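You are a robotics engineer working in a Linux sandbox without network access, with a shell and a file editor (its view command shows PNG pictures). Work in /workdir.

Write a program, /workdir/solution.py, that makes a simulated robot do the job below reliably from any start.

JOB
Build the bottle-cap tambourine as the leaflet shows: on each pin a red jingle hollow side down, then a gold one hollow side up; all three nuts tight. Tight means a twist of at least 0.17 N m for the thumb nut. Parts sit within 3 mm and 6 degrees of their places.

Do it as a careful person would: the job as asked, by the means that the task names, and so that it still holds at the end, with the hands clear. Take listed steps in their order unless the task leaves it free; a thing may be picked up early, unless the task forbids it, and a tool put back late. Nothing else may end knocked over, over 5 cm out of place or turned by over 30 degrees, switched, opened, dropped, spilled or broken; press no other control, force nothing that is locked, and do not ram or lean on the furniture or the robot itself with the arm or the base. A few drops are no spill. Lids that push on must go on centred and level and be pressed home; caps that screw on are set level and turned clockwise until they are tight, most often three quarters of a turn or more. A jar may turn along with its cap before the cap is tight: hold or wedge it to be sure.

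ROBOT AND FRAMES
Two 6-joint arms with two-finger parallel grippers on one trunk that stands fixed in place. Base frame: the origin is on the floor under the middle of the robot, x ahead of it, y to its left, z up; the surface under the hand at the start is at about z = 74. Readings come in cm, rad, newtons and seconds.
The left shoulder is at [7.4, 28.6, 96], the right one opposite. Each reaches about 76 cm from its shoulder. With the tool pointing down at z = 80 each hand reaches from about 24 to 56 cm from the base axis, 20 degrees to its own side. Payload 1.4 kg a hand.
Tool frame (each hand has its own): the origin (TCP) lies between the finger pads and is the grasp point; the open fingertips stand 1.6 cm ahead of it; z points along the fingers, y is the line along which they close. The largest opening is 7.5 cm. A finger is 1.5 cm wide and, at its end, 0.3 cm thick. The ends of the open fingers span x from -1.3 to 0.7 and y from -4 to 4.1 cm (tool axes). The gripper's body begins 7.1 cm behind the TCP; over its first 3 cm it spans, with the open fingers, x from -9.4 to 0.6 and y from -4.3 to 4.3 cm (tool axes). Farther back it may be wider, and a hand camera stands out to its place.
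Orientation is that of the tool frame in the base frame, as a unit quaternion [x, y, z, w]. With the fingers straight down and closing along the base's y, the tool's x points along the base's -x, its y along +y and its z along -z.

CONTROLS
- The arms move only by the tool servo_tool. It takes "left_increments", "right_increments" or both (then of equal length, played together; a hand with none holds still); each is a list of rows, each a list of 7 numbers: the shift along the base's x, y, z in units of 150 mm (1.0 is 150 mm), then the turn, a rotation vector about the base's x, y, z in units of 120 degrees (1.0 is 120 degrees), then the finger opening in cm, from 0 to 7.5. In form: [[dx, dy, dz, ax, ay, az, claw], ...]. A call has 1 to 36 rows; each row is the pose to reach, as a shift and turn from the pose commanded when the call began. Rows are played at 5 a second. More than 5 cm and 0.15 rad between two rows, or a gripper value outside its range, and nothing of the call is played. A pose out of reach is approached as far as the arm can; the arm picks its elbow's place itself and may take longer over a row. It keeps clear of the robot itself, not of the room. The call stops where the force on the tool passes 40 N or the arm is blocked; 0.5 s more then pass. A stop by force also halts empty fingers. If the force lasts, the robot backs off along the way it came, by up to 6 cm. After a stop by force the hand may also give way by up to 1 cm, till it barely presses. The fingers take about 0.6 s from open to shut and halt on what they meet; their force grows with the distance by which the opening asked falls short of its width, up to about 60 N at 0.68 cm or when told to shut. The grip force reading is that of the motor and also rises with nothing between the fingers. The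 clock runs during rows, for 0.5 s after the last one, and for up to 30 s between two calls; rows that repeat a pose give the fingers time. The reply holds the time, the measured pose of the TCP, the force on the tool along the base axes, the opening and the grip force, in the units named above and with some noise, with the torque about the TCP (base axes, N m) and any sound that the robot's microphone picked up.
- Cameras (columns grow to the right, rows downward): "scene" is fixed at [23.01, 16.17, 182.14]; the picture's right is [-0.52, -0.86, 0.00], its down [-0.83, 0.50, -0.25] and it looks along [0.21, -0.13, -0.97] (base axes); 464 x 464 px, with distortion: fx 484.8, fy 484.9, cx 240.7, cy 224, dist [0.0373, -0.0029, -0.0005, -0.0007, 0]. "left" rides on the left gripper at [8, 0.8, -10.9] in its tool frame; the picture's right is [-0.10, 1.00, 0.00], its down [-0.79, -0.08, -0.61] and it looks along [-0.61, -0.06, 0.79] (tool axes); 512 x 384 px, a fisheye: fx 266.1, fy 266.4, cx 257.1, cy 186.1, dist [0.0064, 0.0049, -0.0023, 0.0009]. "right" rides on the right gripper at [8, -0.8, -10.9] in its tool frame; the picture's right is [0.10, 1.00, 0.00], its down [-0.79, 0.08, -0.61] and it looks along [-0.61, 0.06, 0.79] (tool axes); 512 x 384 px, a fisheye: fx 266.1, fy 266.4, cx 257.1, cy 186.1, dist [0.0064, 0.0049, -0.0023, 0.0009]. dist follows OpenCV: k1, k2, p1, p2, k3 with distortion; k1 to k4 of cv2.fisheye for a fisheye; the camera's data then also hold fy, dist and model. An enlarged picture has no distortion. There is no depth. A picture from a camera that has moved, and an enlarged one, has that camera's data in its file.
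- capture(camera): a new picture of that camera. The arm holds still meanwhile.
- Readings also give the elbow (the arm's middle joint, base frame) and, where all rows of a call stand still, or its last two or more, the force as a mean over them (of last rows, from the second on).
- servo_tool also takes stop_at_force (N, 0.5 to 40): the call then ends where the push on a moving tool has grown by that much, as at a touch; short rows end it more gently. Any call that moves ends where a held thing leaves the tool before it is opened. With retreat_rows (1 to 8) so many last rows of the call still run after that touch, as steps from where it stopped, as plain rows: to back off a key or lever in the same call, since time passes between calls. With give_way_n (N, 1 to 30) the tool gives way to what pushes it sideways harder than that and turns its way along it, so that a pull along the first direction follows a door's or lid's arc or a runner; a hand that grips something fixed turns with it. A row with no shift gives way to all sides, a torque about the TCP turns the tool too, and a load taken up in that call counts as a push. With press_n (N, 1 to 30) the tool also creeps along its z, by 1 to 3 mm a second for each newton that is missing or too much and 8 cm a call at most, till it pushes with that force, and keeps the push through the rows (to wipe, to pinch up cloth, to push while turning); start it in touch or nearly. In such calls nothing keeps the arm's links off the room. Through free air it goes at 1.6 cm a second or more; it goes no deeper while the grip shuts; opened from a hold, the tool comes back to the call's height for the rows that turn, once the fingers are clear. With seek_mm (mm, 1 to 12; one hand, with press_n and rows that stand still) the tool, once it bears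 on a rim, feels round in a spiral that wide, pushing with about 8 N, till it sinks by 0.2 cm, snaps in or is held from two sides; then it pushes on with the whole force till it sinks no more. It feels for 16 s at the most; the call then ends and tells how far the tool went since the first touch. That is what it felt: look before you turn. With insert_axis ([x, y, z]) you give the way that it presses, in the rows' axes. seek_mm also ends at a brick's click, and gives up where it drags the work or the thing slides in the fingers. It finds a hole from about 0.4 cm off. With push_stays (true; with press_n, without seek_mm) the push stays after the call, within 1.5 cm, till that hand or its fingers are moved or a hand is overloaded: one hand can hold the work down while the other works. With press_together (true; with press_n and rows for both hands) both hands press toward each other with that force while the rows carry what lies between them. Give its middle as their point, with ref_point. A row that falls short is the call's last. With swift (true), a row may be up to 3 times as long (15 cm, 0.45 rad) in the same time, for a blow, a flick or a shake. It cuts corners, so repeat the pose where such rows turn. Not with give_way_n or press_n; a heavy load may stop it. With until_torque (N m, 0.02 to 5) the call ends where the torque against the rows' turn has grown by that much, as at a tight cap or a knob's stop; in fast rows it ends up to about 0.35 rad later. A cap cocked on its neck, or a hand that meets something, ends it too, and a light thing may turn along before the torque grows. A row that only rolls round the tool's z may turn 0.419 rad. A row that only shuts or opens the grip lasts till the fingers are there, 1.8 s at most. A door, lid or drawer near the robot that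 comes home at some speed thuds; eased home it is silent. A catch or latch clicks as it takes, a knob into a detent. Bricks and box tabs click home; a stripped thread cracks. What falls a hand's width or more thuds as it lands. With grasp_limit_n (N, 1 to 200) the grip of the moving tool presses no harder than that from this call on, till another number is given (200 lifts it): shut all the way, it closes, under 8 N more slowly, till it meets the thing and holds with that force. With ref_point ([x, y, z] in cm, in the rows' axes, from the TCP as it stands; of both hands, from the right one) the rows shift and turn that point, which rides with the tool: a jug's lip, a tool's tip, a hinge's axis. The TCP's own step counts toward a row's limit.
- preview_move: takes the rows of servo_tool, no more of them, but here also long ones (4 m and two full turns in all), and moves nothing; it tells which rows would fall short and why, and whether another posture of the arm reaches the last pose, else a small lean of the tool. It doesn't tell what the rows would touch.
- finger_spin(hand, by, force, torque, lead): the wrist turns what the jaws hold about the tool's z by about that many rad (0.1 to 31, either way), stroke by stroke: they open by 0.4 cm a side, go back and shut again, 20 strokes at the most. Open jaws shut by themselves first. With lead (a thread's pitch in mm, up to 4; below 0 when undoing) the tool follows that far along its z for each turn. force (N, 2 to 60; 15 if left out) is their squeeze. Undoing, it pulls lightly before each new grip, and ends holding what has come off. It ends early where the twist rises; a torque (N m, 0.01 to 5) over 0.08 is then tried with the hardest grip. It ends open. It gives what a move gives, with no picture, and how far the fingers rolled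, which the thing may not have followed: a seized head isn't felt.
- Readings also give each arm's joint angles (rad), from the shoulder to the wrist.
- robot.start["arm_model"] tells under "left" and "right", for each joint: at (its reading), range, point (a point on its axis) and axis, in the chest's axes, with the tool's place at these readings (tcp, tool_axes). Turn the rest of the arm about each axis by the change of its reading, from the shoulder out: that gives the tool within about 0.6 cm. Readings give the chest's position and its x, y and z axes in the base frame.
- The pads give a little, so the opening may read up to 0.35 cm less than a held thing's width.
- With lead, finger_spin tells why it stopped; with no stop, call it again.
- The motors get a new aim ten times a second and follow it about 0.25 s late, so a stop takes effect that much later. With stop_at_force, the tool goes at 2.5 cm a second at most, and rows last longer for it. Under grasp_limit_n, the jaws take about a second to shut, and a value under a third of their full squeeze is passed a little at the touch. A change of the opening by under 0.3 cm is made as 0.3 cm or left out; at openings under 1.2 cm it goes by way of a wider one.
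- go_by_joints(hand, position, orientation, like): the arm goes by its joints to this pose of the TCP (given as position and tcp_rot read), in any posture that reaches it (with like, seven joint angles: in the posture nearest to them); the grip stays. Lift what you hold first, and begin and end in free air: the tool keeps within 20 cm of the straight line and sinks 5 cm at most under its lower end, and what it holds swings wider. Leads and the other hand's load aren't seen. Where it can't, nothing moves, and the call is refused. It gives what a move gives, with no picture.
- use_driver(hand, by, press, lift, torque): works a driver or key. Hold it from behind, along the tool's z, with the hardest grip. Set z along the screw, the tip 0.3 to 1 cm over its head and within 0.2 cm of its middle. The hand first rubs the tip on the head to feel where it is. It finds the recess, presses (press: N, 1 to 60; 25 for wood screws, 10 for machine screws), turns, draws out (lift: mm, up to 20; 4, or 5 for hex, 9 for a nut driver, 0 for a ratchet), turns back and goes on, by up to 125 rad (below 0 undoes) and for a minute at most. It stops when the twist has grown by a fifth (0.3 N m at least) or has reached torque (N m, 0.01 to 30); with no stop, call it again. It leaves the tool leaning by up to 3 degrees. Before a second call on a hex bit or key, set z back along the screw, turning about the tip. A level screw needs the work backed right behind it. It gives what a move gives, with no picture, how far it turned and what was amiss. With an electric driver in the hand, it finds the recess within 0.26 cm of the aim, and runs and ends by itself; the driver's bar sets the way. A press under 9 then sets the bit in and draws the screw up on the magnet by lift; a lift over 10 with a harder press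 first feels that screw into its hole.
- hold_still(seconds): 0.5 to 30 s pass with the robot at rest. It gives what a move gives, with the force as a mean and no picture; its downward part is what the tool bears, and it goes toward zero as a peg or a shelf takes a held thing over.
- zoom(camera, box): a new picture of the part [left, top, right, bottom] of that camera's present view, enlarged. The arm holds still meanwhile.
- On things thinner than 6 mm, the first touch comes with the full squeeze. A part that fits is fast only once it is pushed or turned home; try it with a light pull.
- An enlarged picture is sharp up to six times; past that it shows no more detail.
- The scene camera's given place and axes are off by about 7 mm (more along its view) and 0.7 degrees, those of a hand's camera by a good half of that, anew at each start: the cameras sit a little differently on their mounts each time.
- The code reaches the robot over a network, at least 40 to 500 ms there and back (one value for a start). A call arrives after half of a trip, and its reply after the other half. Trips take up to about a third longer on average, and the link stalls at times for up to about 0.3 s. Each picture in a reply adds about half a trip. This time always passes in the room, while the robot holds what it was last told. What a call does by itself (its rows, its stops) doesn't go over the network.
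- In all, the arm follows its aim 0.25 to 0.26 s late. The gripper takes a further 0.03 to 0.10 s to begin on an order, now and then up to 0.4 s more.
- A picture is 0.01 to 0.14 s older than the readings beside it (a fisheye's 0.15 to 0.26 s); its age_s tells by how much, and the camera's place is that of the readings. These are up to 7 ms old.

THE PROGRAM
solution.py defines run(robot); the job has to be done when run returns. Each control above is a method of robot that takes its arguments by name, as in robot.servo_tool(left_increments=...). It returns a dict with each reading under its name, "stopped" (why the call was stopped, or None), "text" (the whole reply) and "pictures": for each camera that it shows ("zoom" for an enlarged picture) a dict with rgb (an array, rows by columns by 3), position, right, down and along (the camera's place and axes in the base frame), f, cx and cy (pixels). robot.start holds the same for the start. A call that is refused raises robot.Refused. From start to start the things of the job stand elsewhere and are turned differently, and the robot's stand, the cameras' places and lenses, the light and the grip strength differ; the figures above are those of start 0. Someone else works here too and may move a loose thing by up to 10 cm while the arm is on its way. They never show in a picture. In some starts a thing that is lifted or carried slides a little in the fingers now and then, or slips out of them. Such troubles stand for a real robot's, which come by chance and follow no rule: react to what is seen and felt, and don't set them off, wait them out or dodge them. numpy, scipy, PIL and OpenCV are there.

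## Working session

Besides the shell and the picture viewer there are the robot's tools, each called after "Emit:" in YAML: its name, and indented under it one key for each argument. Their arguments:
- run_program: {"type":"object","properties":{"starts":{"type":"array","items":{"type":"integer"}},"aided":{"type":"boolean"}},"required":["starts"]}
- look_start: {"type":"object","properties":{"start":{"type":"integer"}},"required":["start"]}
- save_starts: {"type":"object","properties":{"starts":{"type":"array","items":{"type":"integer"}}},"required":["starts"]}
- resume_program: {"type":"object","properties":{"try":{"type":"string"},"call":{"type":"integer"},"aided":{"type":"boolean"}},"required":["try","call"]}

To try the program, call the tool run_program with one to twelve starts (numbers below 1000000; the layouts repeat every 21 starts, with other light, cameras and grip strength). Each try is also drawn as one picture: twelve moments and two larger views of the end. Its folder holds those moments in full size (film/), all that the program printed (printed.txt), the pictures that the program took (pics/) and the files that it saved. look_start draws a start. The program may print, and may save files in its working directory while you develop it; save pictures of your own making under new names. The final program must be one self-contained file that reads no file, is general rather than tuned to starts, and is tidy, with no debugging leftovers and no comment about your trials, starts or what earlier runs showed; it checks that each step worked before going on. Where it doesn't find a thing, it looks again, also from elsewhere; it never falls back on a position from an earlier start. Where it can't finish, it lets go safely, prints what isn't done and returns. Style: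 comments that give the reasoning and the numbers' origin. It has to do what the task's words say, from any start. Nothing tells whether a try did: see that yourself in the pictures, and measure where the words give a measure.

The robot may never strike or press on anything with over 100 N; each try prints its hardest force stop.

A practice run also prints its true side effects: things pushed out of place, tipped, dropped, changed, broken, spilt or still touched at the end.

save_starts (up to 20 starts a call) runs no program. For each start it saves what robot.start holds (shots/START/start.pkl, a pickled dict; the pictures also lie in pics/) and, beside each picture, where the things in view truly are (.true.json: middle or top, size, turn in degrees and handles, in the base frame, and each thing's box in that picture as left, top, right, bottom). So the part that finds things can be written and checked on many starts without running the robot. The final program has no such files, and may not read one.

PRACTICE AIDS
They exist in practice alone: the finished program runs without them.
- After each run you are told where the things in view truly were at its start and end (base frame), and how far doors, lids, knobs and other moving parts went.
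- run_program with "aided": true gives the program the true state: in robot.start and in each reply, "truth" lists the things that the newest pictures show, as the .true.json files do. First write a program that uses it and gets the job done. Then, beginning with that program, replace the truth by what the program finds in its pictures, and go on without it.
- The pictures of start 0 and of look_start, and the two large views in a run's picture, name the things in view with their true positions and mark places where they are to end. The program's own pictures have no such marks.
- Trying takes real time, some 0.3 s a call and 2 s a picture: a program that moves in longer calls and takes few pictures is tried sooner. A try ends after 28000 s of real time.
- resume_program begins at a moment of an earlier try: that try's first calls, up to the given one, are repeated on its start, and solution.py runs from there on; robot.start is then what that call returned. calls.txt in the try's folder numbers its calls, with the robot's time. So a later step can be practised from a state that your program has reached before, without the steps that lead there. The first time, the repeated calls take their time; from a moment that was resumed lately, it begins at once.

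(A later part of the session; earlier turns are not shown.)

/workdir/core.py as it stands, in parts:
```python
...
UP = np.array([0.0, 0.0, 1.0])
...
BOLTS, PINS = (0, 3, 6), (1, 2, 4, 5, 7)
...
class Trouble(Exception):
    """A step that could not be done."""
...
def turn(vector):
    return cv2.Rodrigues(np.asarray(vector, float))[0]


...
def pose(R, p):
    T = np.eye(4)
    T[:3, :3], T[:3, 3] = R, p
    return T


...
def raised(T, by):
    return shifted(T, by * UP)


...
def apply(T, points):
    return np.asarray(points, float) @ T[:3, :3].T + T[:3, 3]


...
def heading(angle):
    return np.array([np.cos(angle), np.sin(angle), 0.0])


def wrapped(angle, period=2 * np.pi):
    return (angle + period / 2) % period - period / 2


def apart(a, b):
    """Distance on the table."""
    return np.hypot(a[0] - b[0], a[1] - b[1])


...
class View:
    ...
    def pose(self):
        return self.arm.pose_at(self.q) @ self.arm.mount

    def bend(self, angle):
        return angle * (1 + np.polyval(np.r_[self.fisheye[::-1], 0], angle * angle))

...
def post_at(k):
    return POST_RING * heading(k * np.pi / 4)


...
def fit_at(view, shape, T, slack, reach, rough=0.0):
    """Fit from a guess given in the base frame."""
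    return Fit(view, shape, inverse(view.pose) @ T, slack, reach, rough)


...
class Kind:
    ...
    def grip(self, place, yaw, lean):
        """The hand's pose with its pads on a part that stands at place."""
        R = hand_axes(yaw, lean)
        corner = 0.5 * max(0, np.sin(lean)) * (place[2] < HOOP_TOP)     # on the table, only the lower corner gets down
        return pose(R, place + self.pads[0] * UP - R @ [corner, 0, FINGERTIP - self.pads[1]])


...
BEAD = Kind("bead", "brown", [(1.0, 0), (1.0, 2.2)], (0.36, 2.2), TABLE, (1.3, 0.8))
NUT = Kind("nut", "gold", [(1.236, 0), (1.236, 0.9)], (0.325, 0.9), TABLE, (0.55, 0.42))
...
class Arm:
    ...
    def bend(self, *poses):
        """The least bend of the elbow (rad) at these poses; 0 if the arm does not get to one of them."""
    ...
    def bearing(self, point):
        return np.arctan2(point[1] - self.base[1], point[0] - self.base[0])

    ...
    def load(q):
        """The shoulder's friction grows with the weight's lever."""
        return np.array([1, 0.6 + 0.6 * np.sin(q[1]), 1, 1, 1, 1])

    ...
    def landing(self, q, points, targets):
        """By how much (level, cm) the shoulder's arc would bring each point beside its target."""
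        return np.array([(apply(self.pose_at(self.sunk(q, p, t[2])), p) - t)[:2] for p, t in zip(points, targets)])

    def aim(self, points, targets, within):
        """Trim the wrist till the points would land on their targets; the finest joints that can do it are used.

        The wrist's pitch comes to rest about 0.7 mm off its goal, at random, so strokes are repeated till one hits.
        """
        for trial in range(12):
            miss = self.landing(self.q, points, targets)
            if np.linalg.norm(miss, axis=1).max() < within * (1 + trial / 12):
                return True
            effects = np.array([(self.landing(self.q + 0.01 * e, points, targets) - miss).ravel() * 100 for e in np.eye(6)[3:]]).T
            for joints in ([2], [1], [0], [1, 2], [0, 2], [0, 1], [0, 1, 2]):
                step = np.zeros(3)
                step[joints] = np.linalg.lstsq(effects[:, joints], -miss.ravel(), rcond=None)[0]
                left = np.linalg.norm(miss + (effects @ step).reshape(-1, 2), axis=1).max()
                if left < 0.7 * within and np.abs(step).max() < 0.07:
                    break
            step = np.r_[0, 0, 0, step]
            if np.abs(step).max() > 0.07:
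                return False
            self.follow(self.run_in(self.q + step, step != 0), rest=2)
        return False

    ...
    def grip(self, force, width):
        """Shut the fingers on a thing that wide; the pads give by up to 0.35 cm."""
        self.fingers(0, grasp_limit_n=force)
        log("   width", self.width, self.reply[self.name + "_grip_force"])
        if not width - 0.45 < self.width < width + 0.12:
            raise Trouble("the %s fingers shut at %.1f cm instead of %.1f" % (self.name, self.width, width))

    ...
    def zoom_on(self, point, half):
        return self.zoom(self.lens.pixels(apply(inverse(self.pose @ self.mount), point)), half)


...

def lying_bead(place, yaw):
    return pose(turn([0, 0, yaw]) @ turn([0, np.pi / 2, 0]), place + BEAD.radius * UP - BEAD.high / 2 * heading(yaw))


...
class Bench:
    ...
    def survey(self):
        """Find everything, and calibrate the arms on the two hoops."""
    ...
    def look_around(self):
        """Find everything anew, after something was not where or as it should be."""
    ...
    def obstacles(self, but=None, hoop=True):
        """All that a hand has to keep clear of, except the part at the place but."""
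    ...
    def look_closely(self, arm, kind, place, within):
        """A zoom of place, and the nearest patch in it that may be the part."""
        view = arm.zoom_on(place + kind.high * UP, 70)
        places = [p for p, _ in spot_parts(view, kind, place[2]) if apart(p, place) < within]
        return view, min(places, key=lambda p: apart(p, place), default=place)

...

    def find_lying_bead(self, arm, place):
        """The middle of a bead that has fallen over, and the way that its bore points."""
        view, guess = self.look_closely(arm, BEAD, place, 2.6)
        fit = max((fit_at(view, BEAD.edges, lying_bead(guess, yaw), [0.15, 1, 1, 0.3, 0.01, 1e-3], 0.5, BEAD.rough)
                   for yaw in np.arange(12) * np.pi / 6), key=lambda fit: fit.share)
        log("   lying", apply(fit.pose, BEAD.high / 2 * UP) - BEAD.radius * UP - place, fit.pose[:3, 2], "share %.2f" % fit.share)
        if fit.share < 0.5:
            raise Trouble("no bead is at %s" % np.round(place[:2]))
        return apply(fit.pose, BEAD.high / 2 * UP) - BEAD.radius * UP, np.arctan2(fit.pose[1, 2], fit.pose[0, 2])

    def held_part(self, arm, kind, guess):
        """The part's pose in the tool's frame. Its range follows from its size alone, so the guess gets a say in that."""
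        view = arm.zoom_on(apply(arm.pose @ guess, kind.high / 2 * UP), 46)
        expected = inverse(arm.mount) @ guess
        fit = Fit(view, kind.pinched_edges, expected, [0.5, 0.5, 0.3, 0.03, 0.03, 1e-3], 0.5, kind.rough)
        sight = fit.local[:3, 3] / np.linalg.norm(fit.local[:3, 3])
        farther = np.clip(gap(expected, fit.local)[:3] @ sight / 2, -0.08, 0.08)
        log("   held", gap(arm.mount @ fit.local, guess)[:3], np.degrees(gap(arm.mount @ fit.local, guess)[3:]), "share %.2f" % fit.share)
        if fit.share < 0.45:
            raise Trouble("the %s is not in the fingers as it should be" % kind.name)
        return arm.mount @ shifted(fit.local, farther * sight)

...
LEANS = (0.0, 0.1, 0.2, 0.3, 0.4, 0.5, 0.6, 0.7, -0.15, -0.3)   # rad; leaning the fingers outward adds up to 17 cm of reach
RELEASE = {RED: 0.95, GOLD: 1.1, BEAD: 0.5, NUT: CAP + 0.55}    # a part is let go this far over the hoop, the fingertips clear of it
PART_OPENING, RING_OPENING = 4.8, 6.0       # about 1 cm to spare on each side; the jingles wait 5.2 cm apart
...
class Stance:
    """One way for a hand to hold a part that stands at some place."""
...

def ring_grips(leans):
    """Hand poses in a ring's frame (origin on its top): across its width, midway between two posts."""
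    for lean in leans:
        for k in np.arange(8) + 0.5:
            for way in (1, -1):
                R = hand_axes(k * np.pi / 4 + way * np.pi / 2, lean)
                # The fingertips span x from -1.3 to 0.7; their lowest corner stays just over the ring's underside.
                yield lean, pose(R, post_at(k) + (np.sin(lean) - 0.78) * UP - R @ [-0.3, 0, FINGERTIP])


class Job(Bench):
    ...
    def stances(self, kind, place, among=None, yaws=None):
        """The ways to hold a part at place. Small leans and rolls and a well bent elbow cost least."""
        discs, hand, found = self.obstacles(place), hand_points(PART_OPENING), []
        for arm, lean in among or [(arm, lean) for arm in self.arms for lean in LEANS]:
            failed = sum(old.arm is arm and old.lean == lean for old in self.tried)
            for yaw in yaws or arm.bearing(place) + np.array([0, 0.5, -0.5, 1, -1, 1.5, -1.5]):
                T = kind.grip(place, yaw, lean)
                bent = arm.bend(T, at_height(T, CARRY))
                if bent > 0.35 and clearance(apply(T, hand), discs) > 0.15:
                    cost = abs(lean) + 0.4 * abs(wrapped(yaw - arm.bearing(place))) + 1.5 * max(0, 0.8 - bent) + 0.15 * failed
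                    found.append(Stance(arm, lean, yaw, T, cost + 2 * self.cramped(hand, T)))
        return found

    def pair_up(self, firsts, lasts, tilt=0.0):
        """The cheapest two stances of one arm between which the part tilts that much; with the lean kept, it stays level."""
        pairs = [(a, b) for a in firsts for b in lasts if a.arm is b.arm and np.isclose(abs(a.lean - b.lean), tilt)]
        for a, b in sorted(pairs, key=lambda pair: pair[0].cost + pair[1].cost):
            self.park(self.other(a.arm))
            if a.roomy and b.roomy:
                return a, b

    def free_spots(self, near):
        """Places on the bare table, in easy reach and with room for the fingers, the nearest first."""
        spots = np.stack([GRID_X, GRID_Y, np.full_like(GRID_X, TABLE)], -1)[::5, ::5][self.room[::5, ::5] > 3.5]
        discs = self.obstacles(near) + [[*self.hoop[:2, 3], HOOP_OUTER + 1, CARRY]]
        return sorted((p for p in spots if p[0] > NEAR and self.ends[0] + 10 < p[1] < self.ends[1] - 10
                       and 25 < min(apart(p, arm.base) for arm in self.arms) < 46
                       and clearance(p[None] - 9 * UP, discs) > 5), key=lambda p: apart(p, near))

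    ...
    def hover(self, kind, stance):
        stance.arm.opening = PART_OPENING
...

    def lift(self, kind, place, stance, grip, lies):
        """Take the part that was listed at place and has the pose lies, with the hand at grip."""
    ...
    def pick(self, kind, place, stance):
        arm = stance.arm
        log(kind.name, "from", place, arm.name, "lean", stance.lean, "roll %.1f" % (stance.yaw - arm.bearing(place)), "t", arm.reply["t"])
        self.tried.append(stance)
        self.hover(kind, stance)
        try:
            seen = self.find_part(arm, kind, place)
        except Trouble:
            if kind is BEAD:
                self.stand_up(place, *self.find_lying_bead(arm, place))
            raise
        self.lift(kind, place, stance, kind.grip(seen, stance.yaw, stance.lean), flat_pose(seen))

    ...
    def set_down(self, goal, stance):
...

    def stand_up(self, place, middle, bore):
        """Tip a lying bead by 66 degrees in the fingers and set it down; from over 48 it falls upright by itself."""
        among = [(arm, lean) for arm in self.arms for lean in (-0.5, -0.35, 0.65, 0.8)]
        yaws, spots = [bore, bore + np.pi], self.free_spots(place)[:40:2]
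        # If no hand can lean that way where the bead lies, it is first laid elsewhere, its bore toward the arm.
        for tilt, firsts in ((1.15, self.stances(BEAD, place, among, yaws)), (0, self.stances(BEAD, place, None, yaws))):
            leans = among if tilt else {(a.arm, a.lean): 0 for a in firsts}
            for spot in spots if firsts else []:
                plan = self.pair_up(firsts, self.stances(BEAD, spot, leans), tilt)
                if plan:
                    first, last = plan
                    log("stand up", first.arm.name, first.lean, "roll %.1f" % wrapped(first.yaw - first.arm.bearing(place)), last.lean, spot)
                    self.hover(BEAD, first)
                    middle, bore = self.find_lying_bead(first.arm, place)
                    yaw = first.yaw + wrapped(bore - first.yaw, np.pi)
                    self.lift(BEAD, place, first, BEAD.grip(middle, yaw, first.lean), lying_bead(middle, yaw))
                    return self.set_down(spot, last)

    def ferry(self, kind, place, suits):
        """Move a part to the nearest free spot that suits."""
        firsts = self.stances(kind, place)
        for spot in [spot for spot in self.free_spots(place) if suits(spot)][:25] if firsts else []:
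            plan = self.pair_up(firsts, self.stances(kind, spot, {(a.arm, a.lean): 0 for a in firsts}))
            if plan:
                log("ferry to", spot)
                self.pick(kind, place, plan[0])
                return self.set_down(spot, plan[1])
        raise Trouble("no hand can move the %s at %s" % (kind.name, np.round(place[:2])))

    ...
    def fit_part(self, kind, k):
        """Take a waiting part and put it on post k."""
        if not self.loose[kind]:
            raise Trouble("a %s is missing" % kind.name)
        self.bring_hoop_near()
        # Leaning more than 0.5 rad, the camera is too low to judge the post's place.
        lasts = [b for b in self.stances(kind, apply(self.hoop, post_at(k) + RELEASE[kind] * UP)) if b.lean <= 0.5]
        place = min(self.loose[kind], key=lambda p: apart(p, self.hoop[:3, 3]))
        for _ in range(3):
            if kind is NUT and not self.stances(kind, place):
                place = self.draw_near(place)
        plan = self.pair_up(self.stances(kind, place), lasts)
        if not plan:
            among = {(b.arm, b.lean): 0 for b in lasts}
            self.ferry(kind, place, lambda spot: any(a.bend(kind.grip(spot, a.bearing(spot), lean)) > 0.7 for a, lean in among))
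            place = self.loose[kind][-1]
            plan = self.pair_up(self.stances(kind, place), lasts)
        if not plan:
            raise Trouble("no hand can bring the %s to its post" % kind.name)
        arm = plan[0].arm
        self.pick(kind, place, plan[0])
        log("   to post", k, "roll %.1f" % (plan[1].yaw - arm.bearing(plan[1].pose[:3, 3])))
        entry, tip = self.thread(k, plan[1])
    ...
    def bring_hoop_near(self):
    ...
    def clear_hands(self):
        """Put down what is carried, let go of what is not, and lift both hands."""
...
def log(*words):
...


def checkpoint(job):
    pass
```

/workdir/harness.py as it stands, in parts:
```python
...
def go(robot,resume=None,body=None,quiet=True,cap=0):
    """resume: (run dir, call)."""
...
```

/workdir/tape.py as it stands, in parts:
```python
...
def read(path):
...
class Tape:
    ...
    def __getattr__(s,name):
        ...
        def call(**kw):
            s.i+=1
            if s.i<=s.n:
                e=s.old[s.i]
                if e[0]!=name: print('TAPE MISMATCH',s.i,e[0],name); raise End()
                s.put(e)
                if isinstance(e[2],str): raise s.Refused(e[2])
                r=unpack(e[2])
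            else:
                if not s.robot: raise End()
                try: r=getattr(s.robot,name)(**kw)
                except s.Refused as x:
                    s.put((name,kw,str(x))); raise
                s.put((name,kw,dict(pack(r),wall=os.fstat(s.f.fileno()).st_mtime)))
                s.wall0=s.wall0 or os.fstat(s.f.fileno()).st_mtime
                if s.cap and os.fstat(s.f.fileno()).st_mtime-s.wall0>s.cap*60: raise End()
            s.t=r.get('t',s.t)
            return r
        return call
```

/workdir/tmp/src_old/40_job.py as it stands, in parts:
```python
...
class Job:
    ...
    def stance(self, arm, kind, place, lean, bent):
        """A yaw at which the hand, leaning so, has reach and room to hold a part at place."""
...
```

```bash
cd /workdir && ./py - <<'E'
def sub(f,a,b,n=1):
    s=open(f).read(); assert s.count(a)==n,(f,a,s.count(a))
    open(f,'w').write(s.replace(a,b))
A,B,J,R='src/30_arm.py','src/40_bench.py','src/50_job.py','src/38_room.py'
sub(B,'''def lying_bead(place, yaw):
    return pose(turn([0, 0, yaw]) @ turn([0, np.pi / 2, 0]), place + BEAD.radius * UP - BEAD.high / 2 * heading(yaw))
''','''def lying(kind, place, yaw):
    """The pose of a part that lies on its side at place, its bore toward yaw."""
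    return pose(turn([0, 0, yaw]) @ turn([0, np.pi / 2, 0]), place + kind.radius * UP - kind.high / 2 * heading(yaw))
''')
s=open(B).read(); i=s.index('    def find_lying_bead'); j=s.index('    def held_part')
open(B,'w').write(s[:i]+'''    def find_lying(self, arm, kind, place):
        """The place of a part that has fallen onto its side, and the way that its bore points."""
        view, guess = self.look_closely(arm, kind, place, 2.6)
        fit = max((fit_at(view, kind.edges, lying(kind, guess, yaw), [0.15, 1, 1, 0.3, 0.01, 1e-3], 0.5, kind.rough)
                   for yaw in np.arange(12) * np.pi / 6), key=lambda fit: fit.share)
        seen = apply(fit.pose, kind.high / 2 * UP) - kind.radius * UP
        log("   lying", seen - place, fit.pose[:3, 2], "share %.2f" % fit.share)
        if fit.share < 0.5:
            raise Trouble("no %s is at %s" % (kind.name, np.round(place[:2])))
        return seen, np.arctan2(fit.pose[1, 2], fit.pose[0, 2])

'''+s[j:])
sub(J,'''            if kind is BEAD:
                self.stand_up(place, *self.find_lying_bead(arm, place))
''','''            if not kind.jingle:
                bore = self.find_lying(arm, kind, place)[1]
                self.stand_up(kind, place, TIPPING, [bore, bore + np.pi])
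''')
s=open(J).read(); i=s.index('    def stand_up'); j=s.index('    def ferry')
open(J,'w').write(s[:i]+'''    def stand_up(self, kind, place, leans, yaws):
        """Tip a lying part by 66 degrees in the fingers and set it down; from 48 on, even a bead falls upright by itself.

        It is taken at one of these leans and yaws. On its side a nut is as high as a bead, and is held like one.
        """
        spots = self.free_spots(place)[:60:2]
        # If no hand can lean that way where the part lies, it is first laid elsewhere, its bore toward the arm.
        for tilt, among in ((1.15, list(product(self.arms, leans))), (0, None)):
            firsts = self.stances(BEAD, place, among, yaws)
            among = list(product(self.arms, TIPPING)) if tilt else like(firsts)
            for spot in spots if firsts else []:
                plan = self.pair_up(firsts, self.stances(BEAD, spot, among), tilt)
                if plan:
                    first, last = plan
                    log("stand up", first.arm.name, first.lean, "roll %.1f" % wrapped(first.yaw - first.arm.bearing(place)), last.lean, spot)
                    self.hover(BEAD, first)
                    seen, bore = self.find_lying(first.arm, kind, place)
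                    yaw = first.yaw + wrapped(bore - first.yaw, np.pi)
                    self.lift(kind, place, first, BEAD.grip(seen, yaw, first.lean), lying(kind, seen, yaw))
                    return self.set_down(spot, last)
        raise Trouble("no hand can stand up the %s at %s" % (kind.name, np.round(place[:2])))

    def turn_over(self, place):
        """Tip a nut by 80 degrees onto its rim (from 70 on it stays there), and then onward."""
        firsts = self.stances(NUT, place, list(product(self.arms, [0.9])))
        for spot in self.free_spots(place)[:80] if firsts else []:
            lasts = [b for b in self.stances(BEAD, spot, list(product(self.arms, [-0.5])))
                     if any(a.roomy for a in self.stances(BEAD, spot, [(b.arm, 0.8)], [b.yaw]))]
            plan = self.pair_up(firsts, lasts, 1.4)
            if plan:
                log("turn over", spot, plan[1].arm.name, "roll %.1f" % (plan[1].yaw - plan[1].arm.bearing(spot)))
                self.pick(NUT, place, plan[0])
                self.set_down(spot, plan[1])
                return self.stand_up(NUT, spot, [0.8], [plan[1].yaw])
        raise Trouble("no hand can turn the nut over")

'''+s[j:])
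sub(J,'''RELEASE = {''','''TIPPING = (-0.5, -0.35, 0.65, 0.8)      # leans 1.15 rad apart, at which hand and camera still clear the table
RELEASE = {''')
sub(J,'''def ring_grips(leans):''','''def like(stances):
    """The arms and leans that occur among these stances."""
    return list(dict.fromkeys((stance.arm, stance.lean) for stance in stances))


def ring_grips(leans):''')
sub(J,"self.stances(kind, spot, {(a.arm, a.lean): 0 for a in firsts})","self.stances(kind, spot, like(firsts))")
sub(J,'''            among = {(b.arm, b.lean): 0 for b in lasts}
            self.ferry(kind, place, lambda spot: any(a.bend(kind.grip(spot, a.bearing(spot), lean)) > 0.7 for a, lean in among))''','''            self.ferry(kind, place, lambda spot: any(a.bend(kind.grip(spot, a.bearing(spot), lean)) > 0.7 for a, lean in like(lasts)))''')
sub(J,'''        # Leaning more than 0.5 rad, the camera is too low to judge the post's place.
        lasts = [b for b in self.stances(kind, apply(self.hoop, post_at(k) + RELEASE[kind] * UP)) if b.lean <= 0.5]
''','''        # Leaning more than 0.5 rad, the camera is too low to judge the post's place; a stretched arm can't be aimed finely.
        lasts = [b for b in self.stances(kind, apply(self.hoop, post_at(k) + RELEASE[kind] * UP))
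                 if b.lean <= 0.5 and b.arm.bend(raised(b.pose, 5)) > 0.62]
''')
sub(J,'''                    cost = abs(lean) + 0.4 * abs(wrapped(yaw - arm.bearing(place))) + 1.5 * max(0, 0.8 - bent) + 0.15 * failed
''','''                    hidden = max(0, 16 - (T @ arm.mount)[0, 3])     # the robot's stand gets in the camera's way
                    cost = abs(lean) + 0.4 * abs(wrapped(yaw - arm.bearing(place))) + 1.5 * max(0, 0.8 - bent) + 0.2 * (failed + hidden)
''')
sub(A,'''        for trial in range(12):
            miss = self.landing(self.q, points, targets)
''','''        def height():
            return (apply(self.pose, points) - targets)[:, 2].mean()

        floor = height() / 2
        for trial in range(12):
            miss = self.landing(self.q, points, targets)
            if height() < floor:        # the other joints creep a little with each stroke
                return False
''')
E
./build.sh
./py - <<'E'
import sys; sys.path.insert(0,'/workdir')
import harness,core,glob,re,numpy as np
from core import *
core.log=lambda *a:None
job=harness.load('runs/028_start112/ck_34.pkl',None)
for p in job.loose[BEAD]+job.loose[NUT]:
    st=sorted(job.stances(BEAD,p),key=lambda a:a.cost)[:4]
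    print(p,[(a.arm.name,a.lean,round(float(a.yaw-a.arm.bearing(p)),1),round(float(a.cost),2),round(float((a.pose@a.arm.mount)[0,3]))) for a in st])
E
grep "bead from\|to post\|ferry" runs/028_start112/log.txt | tail -12; ./py - <<'E'
from tape import read
t=read('runs/028_start112/tape.pkl')
for i in (229,252,277,383):
    print(i,t[i][0],t[i][2]['pictures']['zoom']['position'] if t[i][0]=='zoom' else '')
E
```

```text
[25.82  3.25 74.  ] [('left', 0.0, 0.0, 0.0, 22), ('right', 0.0, 0.0, 0.0, 22), ('left', 0.1, 0.0, 0.1, 21), ('right', 0.1, 0.0, 0.1, 22)]
[23.93 11.19 74.  ] [('left', 0.0, 0.0, 0.0, 19), ('right', 0.0, 0.0, 0.0, 21), ('left', 0.1, 0.0, 0.1, 18), ('right', 0.1, 0.0, 0.1, 21)]
[19.56  7.98 74.  ] [('left', 0.0, 0.0, 0.0, 16), ('right', 0.0, 0.0, 0.0, 18), ('right', 0.1, 0.0, 0.1, 17), ('left', -0.15, 0.0, 0.15, 17)]
[ 59.24 -34.25  74.  ] [('right', 0.3, 0.0, 0.36, 48), ('right', 0.4, 0.0, 0.4, 47), ('right', 0.5, 0.0, 0.5, 47), ('right', 0.6, 0.0, 0.6, 46)]
[ 22.13 -11.26  74.  ] [('left', 0.0, 0.0, 0.0, 20), ('right', 0.0, 0.0, 0.0, 18), ('left', 0.1, 0.0, 0.1, 20), ('right', 0.1, 0.0, 0.1, 17)]
[ 26.53 -15.39  74.  ] [('right', 0.0, 0.0, 0.0, 20), ('right', 0.1, 0.0, 0.1, 20), ('right', -0.15, 0.0, 0.15, 22), ('left', 0.2, 0.0, 0.2, 23)]
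[209]    to post 7 roll 0.0
[227] bead from [25.82  3.25 74.  ] right lean 0.0 roll 0.0 t 486.1
[234]    to post 0 roll 0.0
[250] bead from [23.93 11.19 74.  ] left lean 0.0 roll 0.0 t 39.0
[256]    to post 3 roll 0.0
[275] bead from [19.56  7.98 74.  ] right lean 0.0 roll -1.0 t 537.1
[329] bead from [19.62  7.96 74.  ] right lean 0.0 roll -1.0 t 645.9
[381] bead from [19.76  8.28 74.  ] right lean -0.15 roll -1.0 t 718.6
[387]    to post 6 roll 0.0
[432]    to post 6 roll 0.0
[568]    to post 0 roll 0.0
[706]    to post 3 roll -0.0
229 zoom [23.13 -2.69 90.53]
252 zoom [19.37 16.92 90.68]
277 zoom [12.17  6.43 90.76]
383 zoom [14.08  6.97 92.05]
```

```bash
cd /workdir && ./py - <<'E'
s=open('tape.py').read()
if 'truth' not in s:
    s=s.replace("            s.t=r.get('t',s.t)\n","            s.t=r.get('t',s.t)\n            if r.get('truth'): s.truth=r['truth']\n")
    open('tape.py','w').write(s)
E
cat > solution.py <<'E'
import sys; sys.path.insert(0,'/workdir')
import harness, core, traceback
from core import *
def truth(job,what,arm=None,at=None):
    tape=job.left.robot
    if at is not None:
        arm=arm or job.right
        try: arm.zoom_on(at,110)
        except Exception as e: core.log('nozoom',e)
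    core.log('TRUTH',what,[(t['centre'],t.get('tilt')) for t in tape.__dict__.get('truth',[]) if 'nut' in t['name']])
def attempt(job,name,f,tries=2):
    core.log('TEST',name)
    for n in range(tries):
        try:
            if n: job.clear_hands(); job.look_around()
            f(); core.checkpoint(job); return True
        except Trouble as t: core.log('TROUBLE',name,t); truth(job,'trouble'); core.checkpoint(job)
        except Exception: core.log('TROUBLE BUG',traceback.format_exc()); break
    job.clear_hands()
def near(job): return min(job.loose[NUT],key=lambda p:abs(apart(p,job.right.base)-36))
def flip(job):
    job.turn_over(near(job)); p=job.loose[NUT][-1]; job.flipped=p
    arm=min(job.arms,key=lambda a:apart(a.pose[:3,3],p)); truth(job,'flipped',arm,p)
def fit(job,k,p,tilt=0):
    rest=[q for q in job.loose[NUT] if q is not p]
    thread=job.thread; obstacles=job.obstacles
    job.obstacles=lambda *a,**kw: obstacles(*a,**kw)+[[*q[:2],1.3,74.9] for q in rest]
    if tilt:
        def tilted(k,st):
            lean=st.lean+tilt if st.lean+tilt<=0.5 else st.lean-tilt
            return thread(k,Stance(st.arm,lean,st.yaw,NUT.grip(apply(job.hoop,post_at(k)+RELEASE[NUT]*UP),st.yaw,lean),0))
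        job.thread=tilted
    job.loose[NUT]=[p]
    try: job.fit_part(NUT,k)
    finally:
        job.loose[NUT]=rest; job.__dict__.pop('thread',0); job.__dict__.pop('obstacles',0); job.pending=None
        truth(job,'fit %d tilt %.2f'%(k,tilt))
def body(job):
    h=int(round(sum(job.left.robot.start['left_position'])*100))
    job.survey(); job.bring_hoop_near(); core.checkpoint(job)
    ks=sorted(BOLTS,key=lambda k:apart(apply(job.hoop,post_at(k)),job.right.base))
    if attempt(job,'flip',lambda:flip(job)):
        attempt(job,'fit flipped',lambda:fit(job,ks[0],job.flipped),1)
    attempt(job,'fit tilted',lambda:fit(job,ks[1],near(job),(0.1,0.17,0.25)[h%3]),1)
    attempt(job,'fit normal',lambda:fit(job,ks[2],near(job)),1)
def run(robot):
    harness.go(robot,cap=14,body=body)
E
```

```text
(no output)
```

Emit:
run_program:
  starts: [105,106,108,109,110,111,113,115]
  aided: true

```text
start 105: the program ran to its end; ended at 297 s after 136 calls; force stops 0; side effects: none; picture: runs/029_start105/film.png
truly, at the start (base frame, cm): pinned hoop middle [52.3, 3.3, 76.6], turned -12.0 degrees; teal hoop middle [54.9, 36.7, 75.9], turned -49.0 degrees; red jingle middle [45.5, -17.6, 76.5], turned -87.0 degrees; gold jingle middle [51.1, -17.3, 77.0], turned -87.0 degrees; red jingle middle [45.8, -22.8, 76.5], turned -64.0 degrees; gold jingle middle [51.4, -22.5, 77.0], turned -64.0 degrees; red jingle middle [46.1, -27.9, 76.5], turned -41.0 degrees; gold jingle middle [51.6, -27.7, 77.0], turned -41.0 degrees; red jingle middle [46.3, -33.1, 76.5], turned -18.0 degrees; gold jingle middle [51.9, -32.9, 77.0], turned -18.0 degrees; red jingle middle [46.6, -38.3, 76.5], turned 5.0 degrees; gold jingle middle [52.2, -38.1, 77.0], turned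 5.0 degrees; spacer bead middle [38.1, 19.0, 75.1], turned 92.0 degrees; spacer bead middle [33.8, 28.8, 75.1], turned -78.0 degrees; spacer bead middle [29.4, 42.8, 75.1], turned 142.0 degrees; thumb nut middle [59.9, -28.4, 74.4], turned -130.0 degrees
truly, at the end (base frame, cm): pinned hoop middle [45.8, -2.8, 76.6], turned -9.0 degrees; teal hoop middle [54.9, 36.7, 75.9], turned -49.0 degrees; red jingle middle [45.5, -17.6, 76.5], turned -87.0 degrees; gold jingle middle [51.1, -17.3, 77.0], turned -87.0 degrees; red jingle middle [45.8, -22.8, 76.5], turned -64.0 degrees; gold jingle middle [51.4, -22.5, 77.0], turned -64.0 degrees; red jingle middle [46.1, -27.9, 76.5], turned -41.0 degrees; gold jingle middle [51.6, -27.7, 77.0], turned -41.0 degrees; red jingle middle [46.3, -33.1, 76.5], turned -18.0 degrees; gold jingle middle [51.9, -32.9, 77.0], turned -18.0 degrees; red jingle middle [46.6, -38.3, 76.5], turned 5.0 degrees; gold jingle middle [52.2, -38.1, 77.0], turned 5.0 degrees; spacer bead middle [38.1, 19.0, 75.1], turned 92.0 degrees; spacer bead middle [33.8, 28.8, 75.1], turned -78.0 degrees; spacer bead middle [29.4, 42.8, 75.1], turned 142.0 degrees; thumb nut middle [47.1, 5.4, 79.0], turned -89.0 degrees

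start 106: the program ran to its end; ended at 293 s after 145 calls; force stops 0; side effects: none; picture: runs/029_start106/film.png
truly, at the start (base frame, cm): pinned hoop middle [49.0, -9.2, 76.6], turned 162.0 degrees; teal hoop middle [48.3, 18.7, 75.9], turned -93.0 degrees; red jingle middle [44.1, -32.4, 76.5], turned -69.0 degrees; gold jingle middle [49.3, -30.4, 77.0], turned -69.0 degrees; red jingle middle [46.0, -37.2, 76.5], turned -46.0 degrees; gold jingle middle [51.2, -35.2, 77.0], turned -46.0 degrees; red jingle middle [47.8, -42.1, 76.5], turned -23.0 degrees; gold jingle middle [53.1, -40.1, 77.0], turned -23.0 degrees; red jingle middle [49.7, -47.0, 76.5], turned 0.0 degrees; gold jingle middle [54.9, -44.9, 77.0], turned 0.0 degrees; red jingle middle [51.6, -51.8, 76.5], turned 23.0 degrees; gold jingle middle [56.8, -49.8, 77.0], turned 23.0 degrees; spacer bead middle [31.2, 0.9, 75.1], turned 96.0 degrees; spacer bead middle [26.9, 12.0, 75.1], turned 9.0 degrees; spacer bead middle [29.1, 20.1, 75.1], turned -130.0 degrees; thumb nut middle [25.4, -14.3, 74.4], turned 102.0 degrees
truly, at the end (base frame, cm): pinned hoop middle [46.5, -7.0, 76.6], turned 162.0 degrees; teal hoop middle [48.3, 18.7, 75.9], turned -93.0 degrees; red jingle middle [44.1, -32.4, 76.5], turned -69.0 degrees; gold jingle middle [49.3, -30.4, 77.0], turned -69.0 degrees; red jingle middle [46.0, -37.2, 76.5], turned -46.0 degrees; gold jingle middle [51.2, -35.2, 77.0], turned -46.0 degrees; red jingle middle [47.8, -42.1, 76.5], turned -23.0 degrees; gold jingle middle [53.1, -40.1, 77.0], turned -23.0 degrees; red jingle middle [49.7, -47.0, 76.5], turned 0.0 degrees; gold jingle middle [54.9, -44.9, 77.0], turned 0.0 degrees; red jingle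 middle [51.6, -51.8, 76.5], turned 23.0 degrees; gold jingle middle [56.8, -49.8, 77.0], turned 23.0 degrees; spacer bead middle [31.2, 0.9, 75.1], turned 96.0 degrees; spacer bead middle [26.9, 12.0, 75.1], turned 9.0 degrees; spacer bead middle [29.1, 20.1, 75.1], turned -130.0 degrees; thumb nut middle [42.8, 0.4, 79.0], turned 106.0 degrees

start 108: the program ran to its end; ended at 447 s after 173 calls; force stops 0; side effects: none; picture: runs/029_start108/film.png
truly, at the start (base frame, cm): pinned hoop middle [55.8, 6.4, 76.6], turned 96.0 degrees; teal hoop middle [46.5, 32.8, 75.9], turned -88.0 degrees; red jingle middle [41.0, -10.3, 76.5], turned -88.0 degrees; gold jingle middle [46.6, -10.2, 77.0], turned -88.0 degrees; red jingle middle [41.2, -15.5, 76.5], turned -65.0 degrees; gold jingle middle [46.8, -15.4, 77.0], turned -65.0 degrees; red jingle middle [41.3, -20.7, 76.5], turned -42.0 degrees; gold jingle middle [46.9, -20.6, 77.0], turned -42.0 degrees; red jingle middle [41.5, -25.9, 76.5], turned -19.0 degrees; gold jingle middle [47.0, -25.8, 77.0], turned -19.0 degrees; red jingle middle [41.6, -31.1, 76.5], turned 4.0 degrees; gold jingle middle [47.2, -31.0, 77.0], turned 4.0 degrees; spacer bead middle [41.8, 14.2, 75.1], turned -58.0 degrees; spacer bead middle [36.4, 10.9, 75.1], turned 178.0 degrees; spacer bead middle [30.6, 45.2, 75.1], turned 145.0 degrees; thumb nut middle [28.5, -18.2, 74.4], turned -94.0 degrees
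truly, at the end (base frame, cm): pinned hoop middle [39.0, 3.3, 76.6], turned 95.0 degrees; teal hoop middle [46.5, 32.8, 75.9], turned -88.0 degrees; red jingle middle [41.0, -10.3, 76.5], turned -88.0 degrees; gold jingle middle [46.6, -10.2, 77.0], turned -88.0 degrees; gold jingle middle [46.8, -15.4, 77.0], turned -65.0 degrees; gold jingle middle [46.9, -20.6, 77.0], turned -42.0 degrees; red jingle middle [41.5, -25.9, 76.5], turned -19.0 degrees; gold jingle middle [47.0, -25.8, 77.0], turned -19.0 degrees; red jingle middle [41.6, -31.1, 76.5], turned 4.0 degrees; gold jingle middle [47.2, -31.0, 77.0], turned 4.0 degrees; spacer bead middle [35.9, 19.7, 75.1], turned -51.0 degrees; spacer bead middle [32.6, -10.3, 75.1], turned 152.0 degrees; spacer bead middle [30.6, 45.2, 75.1], turned 145.0 degrees; thumb nut middle [28.5, -18.2, 74.4], turned -94.0 degrees; thumb nut middle [45.4, -2.0, 79.0], turned 12.0 degrees; thumb nut middle [44.4, 9.7, 79.0], turned 68.0 degrees

start 109: the program ran to its end; ended at 373 s after 152 calls; force stops 0; side effects: none; picture: runs/029_start109/film.png
truly, at the start (base frame, cm): pinned hoop middle [48.1, 12.4, 76.6], turned 8.0 degrees; teal hoop middle [50.9, 38.2, 75.9], turned -105.0 degrees; red jingle middle [46.5, -12.5, 76.5], turned -83.0 degrees; gold jingle middle [52.1, -11.9, 77.0], turned -83.0 degrees; red jingle middle [47.1, -17.7, 76.5], turned -60.0 degrees; gold jingle middle [52.7, -17.0, 77.0], turned -60.0 degrees; red jingle middle [47.7, -22.9, 76.5], turned -37.0 degrees; gold jingle middle [53.3, -22.2, 77.0], turned -37.0 degrees; red jingle middle [48.3, -28.0, 76.5], turned -14.0 degrees; gold jingle middle [53.9, -27.4, 77.0], turned -14.0 degrees; red jingle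 middle [48.9, -33.2, 76.5], turned 9.0 degrees; gold jingle middle [54.5, -32.5, 77.0], turned 9.0 degrees; spacer bead middle [27.8, 33.4, 75.1], turned -11.0 degrees; spacer bead middle [32.9, 22.7, 75.1], turned 77.0 degrees; spacer bead middle [32.9, 0.6, 75.1], turned 95.0 degrees; thumb nut middle [47.5, -44.4, 74.4], turned 165.0 degrees
truly, at the end (base frame, cm): pinned hoop middle [39.0, 4.1, 76.6], turned 8.0 degrees; teal hoop middle [50.9, 38.2, 75.9], turned -105.0 degrees; red jingle middle [46.5, -12.5, 76.5], turned -83.0 degrees; gold jingle middle [52.1, -11.9, 77.0], turned -83.0 degrees; red jingle middle [47.1, -17.7, 76.5], turned -60.0 degrees; gold jingle middle [52.7, -17.0, 77.0], turned -60.0 degrees; red jingle middle [47.7, -22.9, 76.5], turned -37.0 degrees; gold jingle middle [53.3, -22.2, 77.0], turned -37.0 degrees; red jingle middle [48.3, -28.0, 76.5], turned -14.0 degrees; gold jingle middle [53.9, -27.4, 77.0], turned -14.0 degrees; red jingle middle [48.9, -33.2, 76.5], turned 9.0 degrees; spacer bead middle [27.8, 33.4, 75.1], turned -11.0 degrees; spacer bead middle [32.9, 22.7, 75.1], turned 77.0 degrees; spacer bead middle [30.2, -9.3, 75.1], turned 88.0 degrees; thumb nut middle [45.7, -0.9, 79.0], turned -122.0 degrees; thumb nut middle [62.3, -8.1, 74.4], turned 113.0 degrees

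start 110: the program ran to its end; ended at 295 s after 133 calls; force stops 0; side effects: none; picture: runs/029_start110/film.png
truly, at the start (base frame, cm): pinned hoop middle [52.7, 5.6, 76.6], turned 111.0 degrees; teal hoop middle [54.3, 31.6, 75.9], turned -97.0 degrees; red jingle middle [44.3, -18.7, 76.5], turned -114.0 degrees; gold jingle middle [49.4, -21.0, 77.0], turned -114.0 degrees; red jingle middle [42.2, -23.5, 76.5], turned -91.0 degrees; gold jingle middle [47.3, -25.8, 77.0], turned -91.0 degrees; red jingle middle [40.0, -28.2, 76.5], turned -68.0 degrees; gold jingle middle [45.1, -30.5, 77.0], turned -68.0 degrees; red jingle middle [37.9, -32.9, 76.5], turned -45.0 degrees; gold jingle middle [43.0, -35.2, 77.0], turned -45.0 degrees; red jingle middle [35.7, -37.7, 76.5], turned -22.0 degrees; gold jingle middle [40.8, -40.0, 77.0], turned -22.0 degrees; spacer bead middle [31.7, 13.5, 75.1], turned 80.0 degrees; spacer bead middle [32.6, 2.9, 75.1], turned -74.0 degrees; spacer bead middle [37.3, 26.7, 75.1], turned 40.0 degrees; thumb nut middle [53.7, -47.5, 74.4], turned 44.0 degrees
truly, at the end (base frame, cm): pinned hoop middle [44.5, -4.1, 76.6], turned 111.0 degrees; teal hoop middle [54.3, 31.6, 75.9], turned -97.0 degrees; red jingle middle [44.3, -18.7, 76.5], turned -114.0 degrees; gold jingle middle [49.4, -21.0, 77.0], turned -114.0 degrees; red jingle middle [42.2, -23.5, 76.5], turned -91.0 degrees; gold jingle middle [47.3, -25.8, 77.0], turned -91.0 degrees; red jingle middle [40.0, -28.2, 76.5], turned -68.0 degrees; gold jingle middle [45.1, -30.5, 77.0], turned -68.0 degrees; red jingle middle [37.9, -32.9, 76.5], turned -45.0 degrees; gold jingle middle [43.0, -35.2, 77.0], turned -45.0 degrees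; red jingle middle [35.7, -37.7, 76.5], turned -22.0 degrees; gold jingle middle [40.8, -40.0, 77.0], turned -22.0 degrees; spacer bead middle [31.7, 13.5, 75.1], turned 80.0 degrees; spacer bead middle [32.6, 2.9, 75.1], turned -74.0 degrees; spacer bead middle [37.3, 26.7, 75.1], turned 40.0 degrees; thumb nut middle [47.9, 3.4, 79.0], turned 106.0 degrees

start 111: the program ran to its end; ended at 321 s after 153 calls; force stops 0; side effects: none; picture: runs/029_start111/film.png
truly, at the start (base frame, cm): pinned hoop middle [53.2, 0.0, 76.6], turned 90.0 degrees; teal hoop middle [45.4, 25.5, 75.9], turned -61.0 degrees; red jingle middle [39.3, -21.0, 76.5], turned -89.0 degrees; gold jingle middle [44.9, -21.0, 77.0], turned -89.0 degrees; red jingle middle [39.4, -26.2, 76.5], turned -66.0 degrees; gold jingle middle [45.0, -26.2, 77.0], turned -66.0 degrees; red jingle middle [39.4, -31.4, 76.5], turned -43.0 degrees; gold jingle middle [45.0, -31.4, 77.0], turned -43.0 degrees; red jingle middle [39.5, -36.6, 76.5], turned -20.0 degrees; gold jingle middle [45.1, -36.6, 77.0], turned -20.0 degrees; red jingle middle [39.6, -41.8, 76.5], turned 3.0 degrees; gold jingle middle [45.2, -41.8, 77.0], turned 3.0 degrees; spacer bead middle [37.5, -0.7, 75.1], turned 148.0 degrees; spacer bead middle [28.4, 12.0, 75.1], turned -65.0 degrees; spacer bead middle [27.7, 44.9, 75.1], turned 78.0 degrees; thumb nut middle [31.8, -15.2, 74.4], turned -144.0 degrees
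truly, at the end (base frame, cm): pinned hoop middle [44.9, -3.4, 76.6], turned 91.0 degrees; teal hoop middle [45.4, 25.5, 75.9], turned -61.0 degrees; red jingle middle [39.3, -21.0, 76.5], turned -89.0 degrees; red jingle middle [39.4, -26.2, 76.5], turned -66.0 degrees; spacer bead middle [29.7, 0.5, 75.1], turned 142.0 degrees; spacer bead middle [28.4, 12.0, 75.1], turned -65.0 degrees; spacer bead middle [27.7, 44.9, 75.1], turned 78.0 degrees; thumb nut middle [50.9, -9.2, 79.0], turned -148.0 degrees; thumb nut middle [36.6, -3.5, 75.3], turned 151.0 degrees; thumb nut middle [50.7, 2.6, 79.0], turned -138.0 degrees; hoop rest middle [45.4, 25.5, 74.7], turned -71.0 degrees; leaflet middle [80.0, 9.2, 87.3], turned -91.0 degrees; peg board middle [42.2, -31.4, 75.6], turned -89.0 degrees

start 113: the program ran to its end; ended at 379 s after 154 calls; force stops 0; side effects: none; picture: runs/029_start113/film.png
truly, at the start (base frame, cm): pinned hoop middle [42.0, 7.8, 76.6], turned 166.0 degrees; teal hoop middle [50.3, 34.9, 75.9], turned -80.0 degrees; red jingle middle [46.9, -16.9, 76.5], turned -84.0 degrees; gold jingle middle [52.4, -16.3, 77.0], turned -84.0 degrees; red jingle middle [47.4, -22.1, 76.5], turned -61.0 degrees; gold jingle middle [53.0, -21.5, 77.0], turned -61.0 degrees; red jingle middle [48.0, -27.3, 76.5], turned -38.0 degrees; gold jingle middle [53.6, -26.7, 77.0], turned -38.0 degrees; red jingle middle [48.6, -32.4, 76.5], turned -15.0 degrees; gold jingle middle [54.1, -31.8, 77.0], turned -15.0 degrees; red jingle middle [49.1, -37.6, 76.5], turned 8.0 degrees; gold jingle middle [54.7, -37.0, 77.0], turned 8.0 degrees; spacer bead middle [40.7, 51.4, 75.1], turned -64.0 degrees; spacer bead middle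 [31.0, 35.6, 75.1], turned -162.0 degrees; spacer bead middle [57.9, 6.5, 75.1], turned -142.0 degrees; thumb nut middle [38.0, -26.5, 74.4], turned -45.0 degrees
truly, at the end (base frame, cm): pinned hoop middle [41.3, 1.4, 76.6], turned 167.0 degrees; teal hoop middle [50.3, 34.9, 75.9], turned -80.0 degrees; red jingle middle [46.9, -16.9, 76.5], turned -84.0 degrees; gold jingle middle [52.4, -16.3, 77.0], turned -84.0 degrees; red jingle middle [47.4, -22.1, 76.5], turned -61.0 degrees; gold jingle middle [53.0, -21.5, 77.0], turned -61.0 degrees; red jingle middle [48.0, -27.3, 76.5], turned -38.0 degrees; gold jingle middle [53.6, -26.7, 77.0], turned -38.0 degrees; red jingle middle [48.6, -32.4, 76.5], turned -15.0 degrees; gold jingle middle [54.1, -31.8, 77.0], turned -15.0 degrees; red jingle middle [49.1, -37.6, 76.5], turned 8.0 degrees; gold jingle middle [54.7, -37.0, 77.0], turned 8.0 degrees; spacer bead middle [40.7, 51.4, 75.1], turned -64.0 degrees; spacer bead middle [31.0, 35.6, 75.1], turned -162.0 degrees; spacer bead middle [57.9, 6.5, 75.1], turned -142.0 degrees; thumb nut middle [39.4, -6.7, 75.3], turned -75.0 degrees

start 115: the program ran to its end; ended at 328 s after 150 calls; force stops 0; side effects: none; picture: runs/029_start115/film.png
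truly, at the start (base frame, cm): pinned hoop middle [48.2, 12.6, 76.6], turned -168.0 degrees; teal hoop middle [47.9, 41.0, 75.9], turned -73.0 degrees; red jingle middle [37.2, -11.8, 76.5], turned -71.0 degrees; gold jingle middle [42.5, -10.0, 77.0], turned -71.0 degrees; red jingle middle [38.8, -16.7, 76.5], turned -48.0 degrees; gold jingle middle [44.1, -14.9, 77.0], turned -48.0 degrees; red jingle middle [40.5, -21.6, 76.5], turned -25.0 degrees; gold jingle middle [45.8, -19.9, 77.0], turned -25.0 degrees; red jingle middle [42.1, -26.6, 76.5], turned -2.0 degrees; gold jingle middle [47.4, -24.8, 77.0], turned -2.0 degrees; red jingle middle [43.8, -31.5, 76.5], turned 21.0 degrees; gold jingle middle [49.1, -29.7, 77.0], turned 21.0 degrees; spacer bead middle [30.3, 34.0, 75.1], turned 30.0 degrees; spacer bead middle [29.4, 54.9, 75.1], turned 86.0 degrees; spacer bead middle [29.9, 26.8, 75.1], turned -124.0 degrees; thumb nut middle [28.0, -5.8, 74.4], turned 156.0 degrees
truly, at the end (base frame, cm): pinned hoop middle [38.3, 4.2, 76.6], turned -166.0 degrees; teal hoop middle [47.9, 41.0, 75.9], turned -73.0 degrees; red jingle middle [37.2, -11.8, 76.5], turned -71.0 degrees; gold jingle middle [42.5, -10.0, 77.0], turned -71.0 degrees; red jingle middle [38.8, -16.7, 76.5], turned -48.0 degrees; gold jingle middle [44.1, -14.9, 77.0], turned -48.0 degrees; red jingle middle [40.5, -21.6, 76.5], turned -25.0 degrees; gold jingle middle [45.8, -19.9, 77.0], turned -25.0 degrees; red jingle middle [42.1, -26.6, 76.5], turned -2.0 degrees; gold jingle middle [47.4, -24.8, 77.0], turned -2.0 degrees; red jingle middle [43.8, -31.5, 76.5], turned 21.0 degrees; gold jingle middle [49.1, -29.7, 77.0], turned 21.0 degrees; spacer bead middle [30.3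, 34.0, 75.1], turned 30.0 degrees; spacer bead middle [29.4, 54.9, 75.1], turned 86.0 degrees; spacer bead middle [29.9, 26.8, 75.1], turned -124.0 degrees; thumb nut middle [40.3, -3.9, 75.3], turned 151.0 degrees
```

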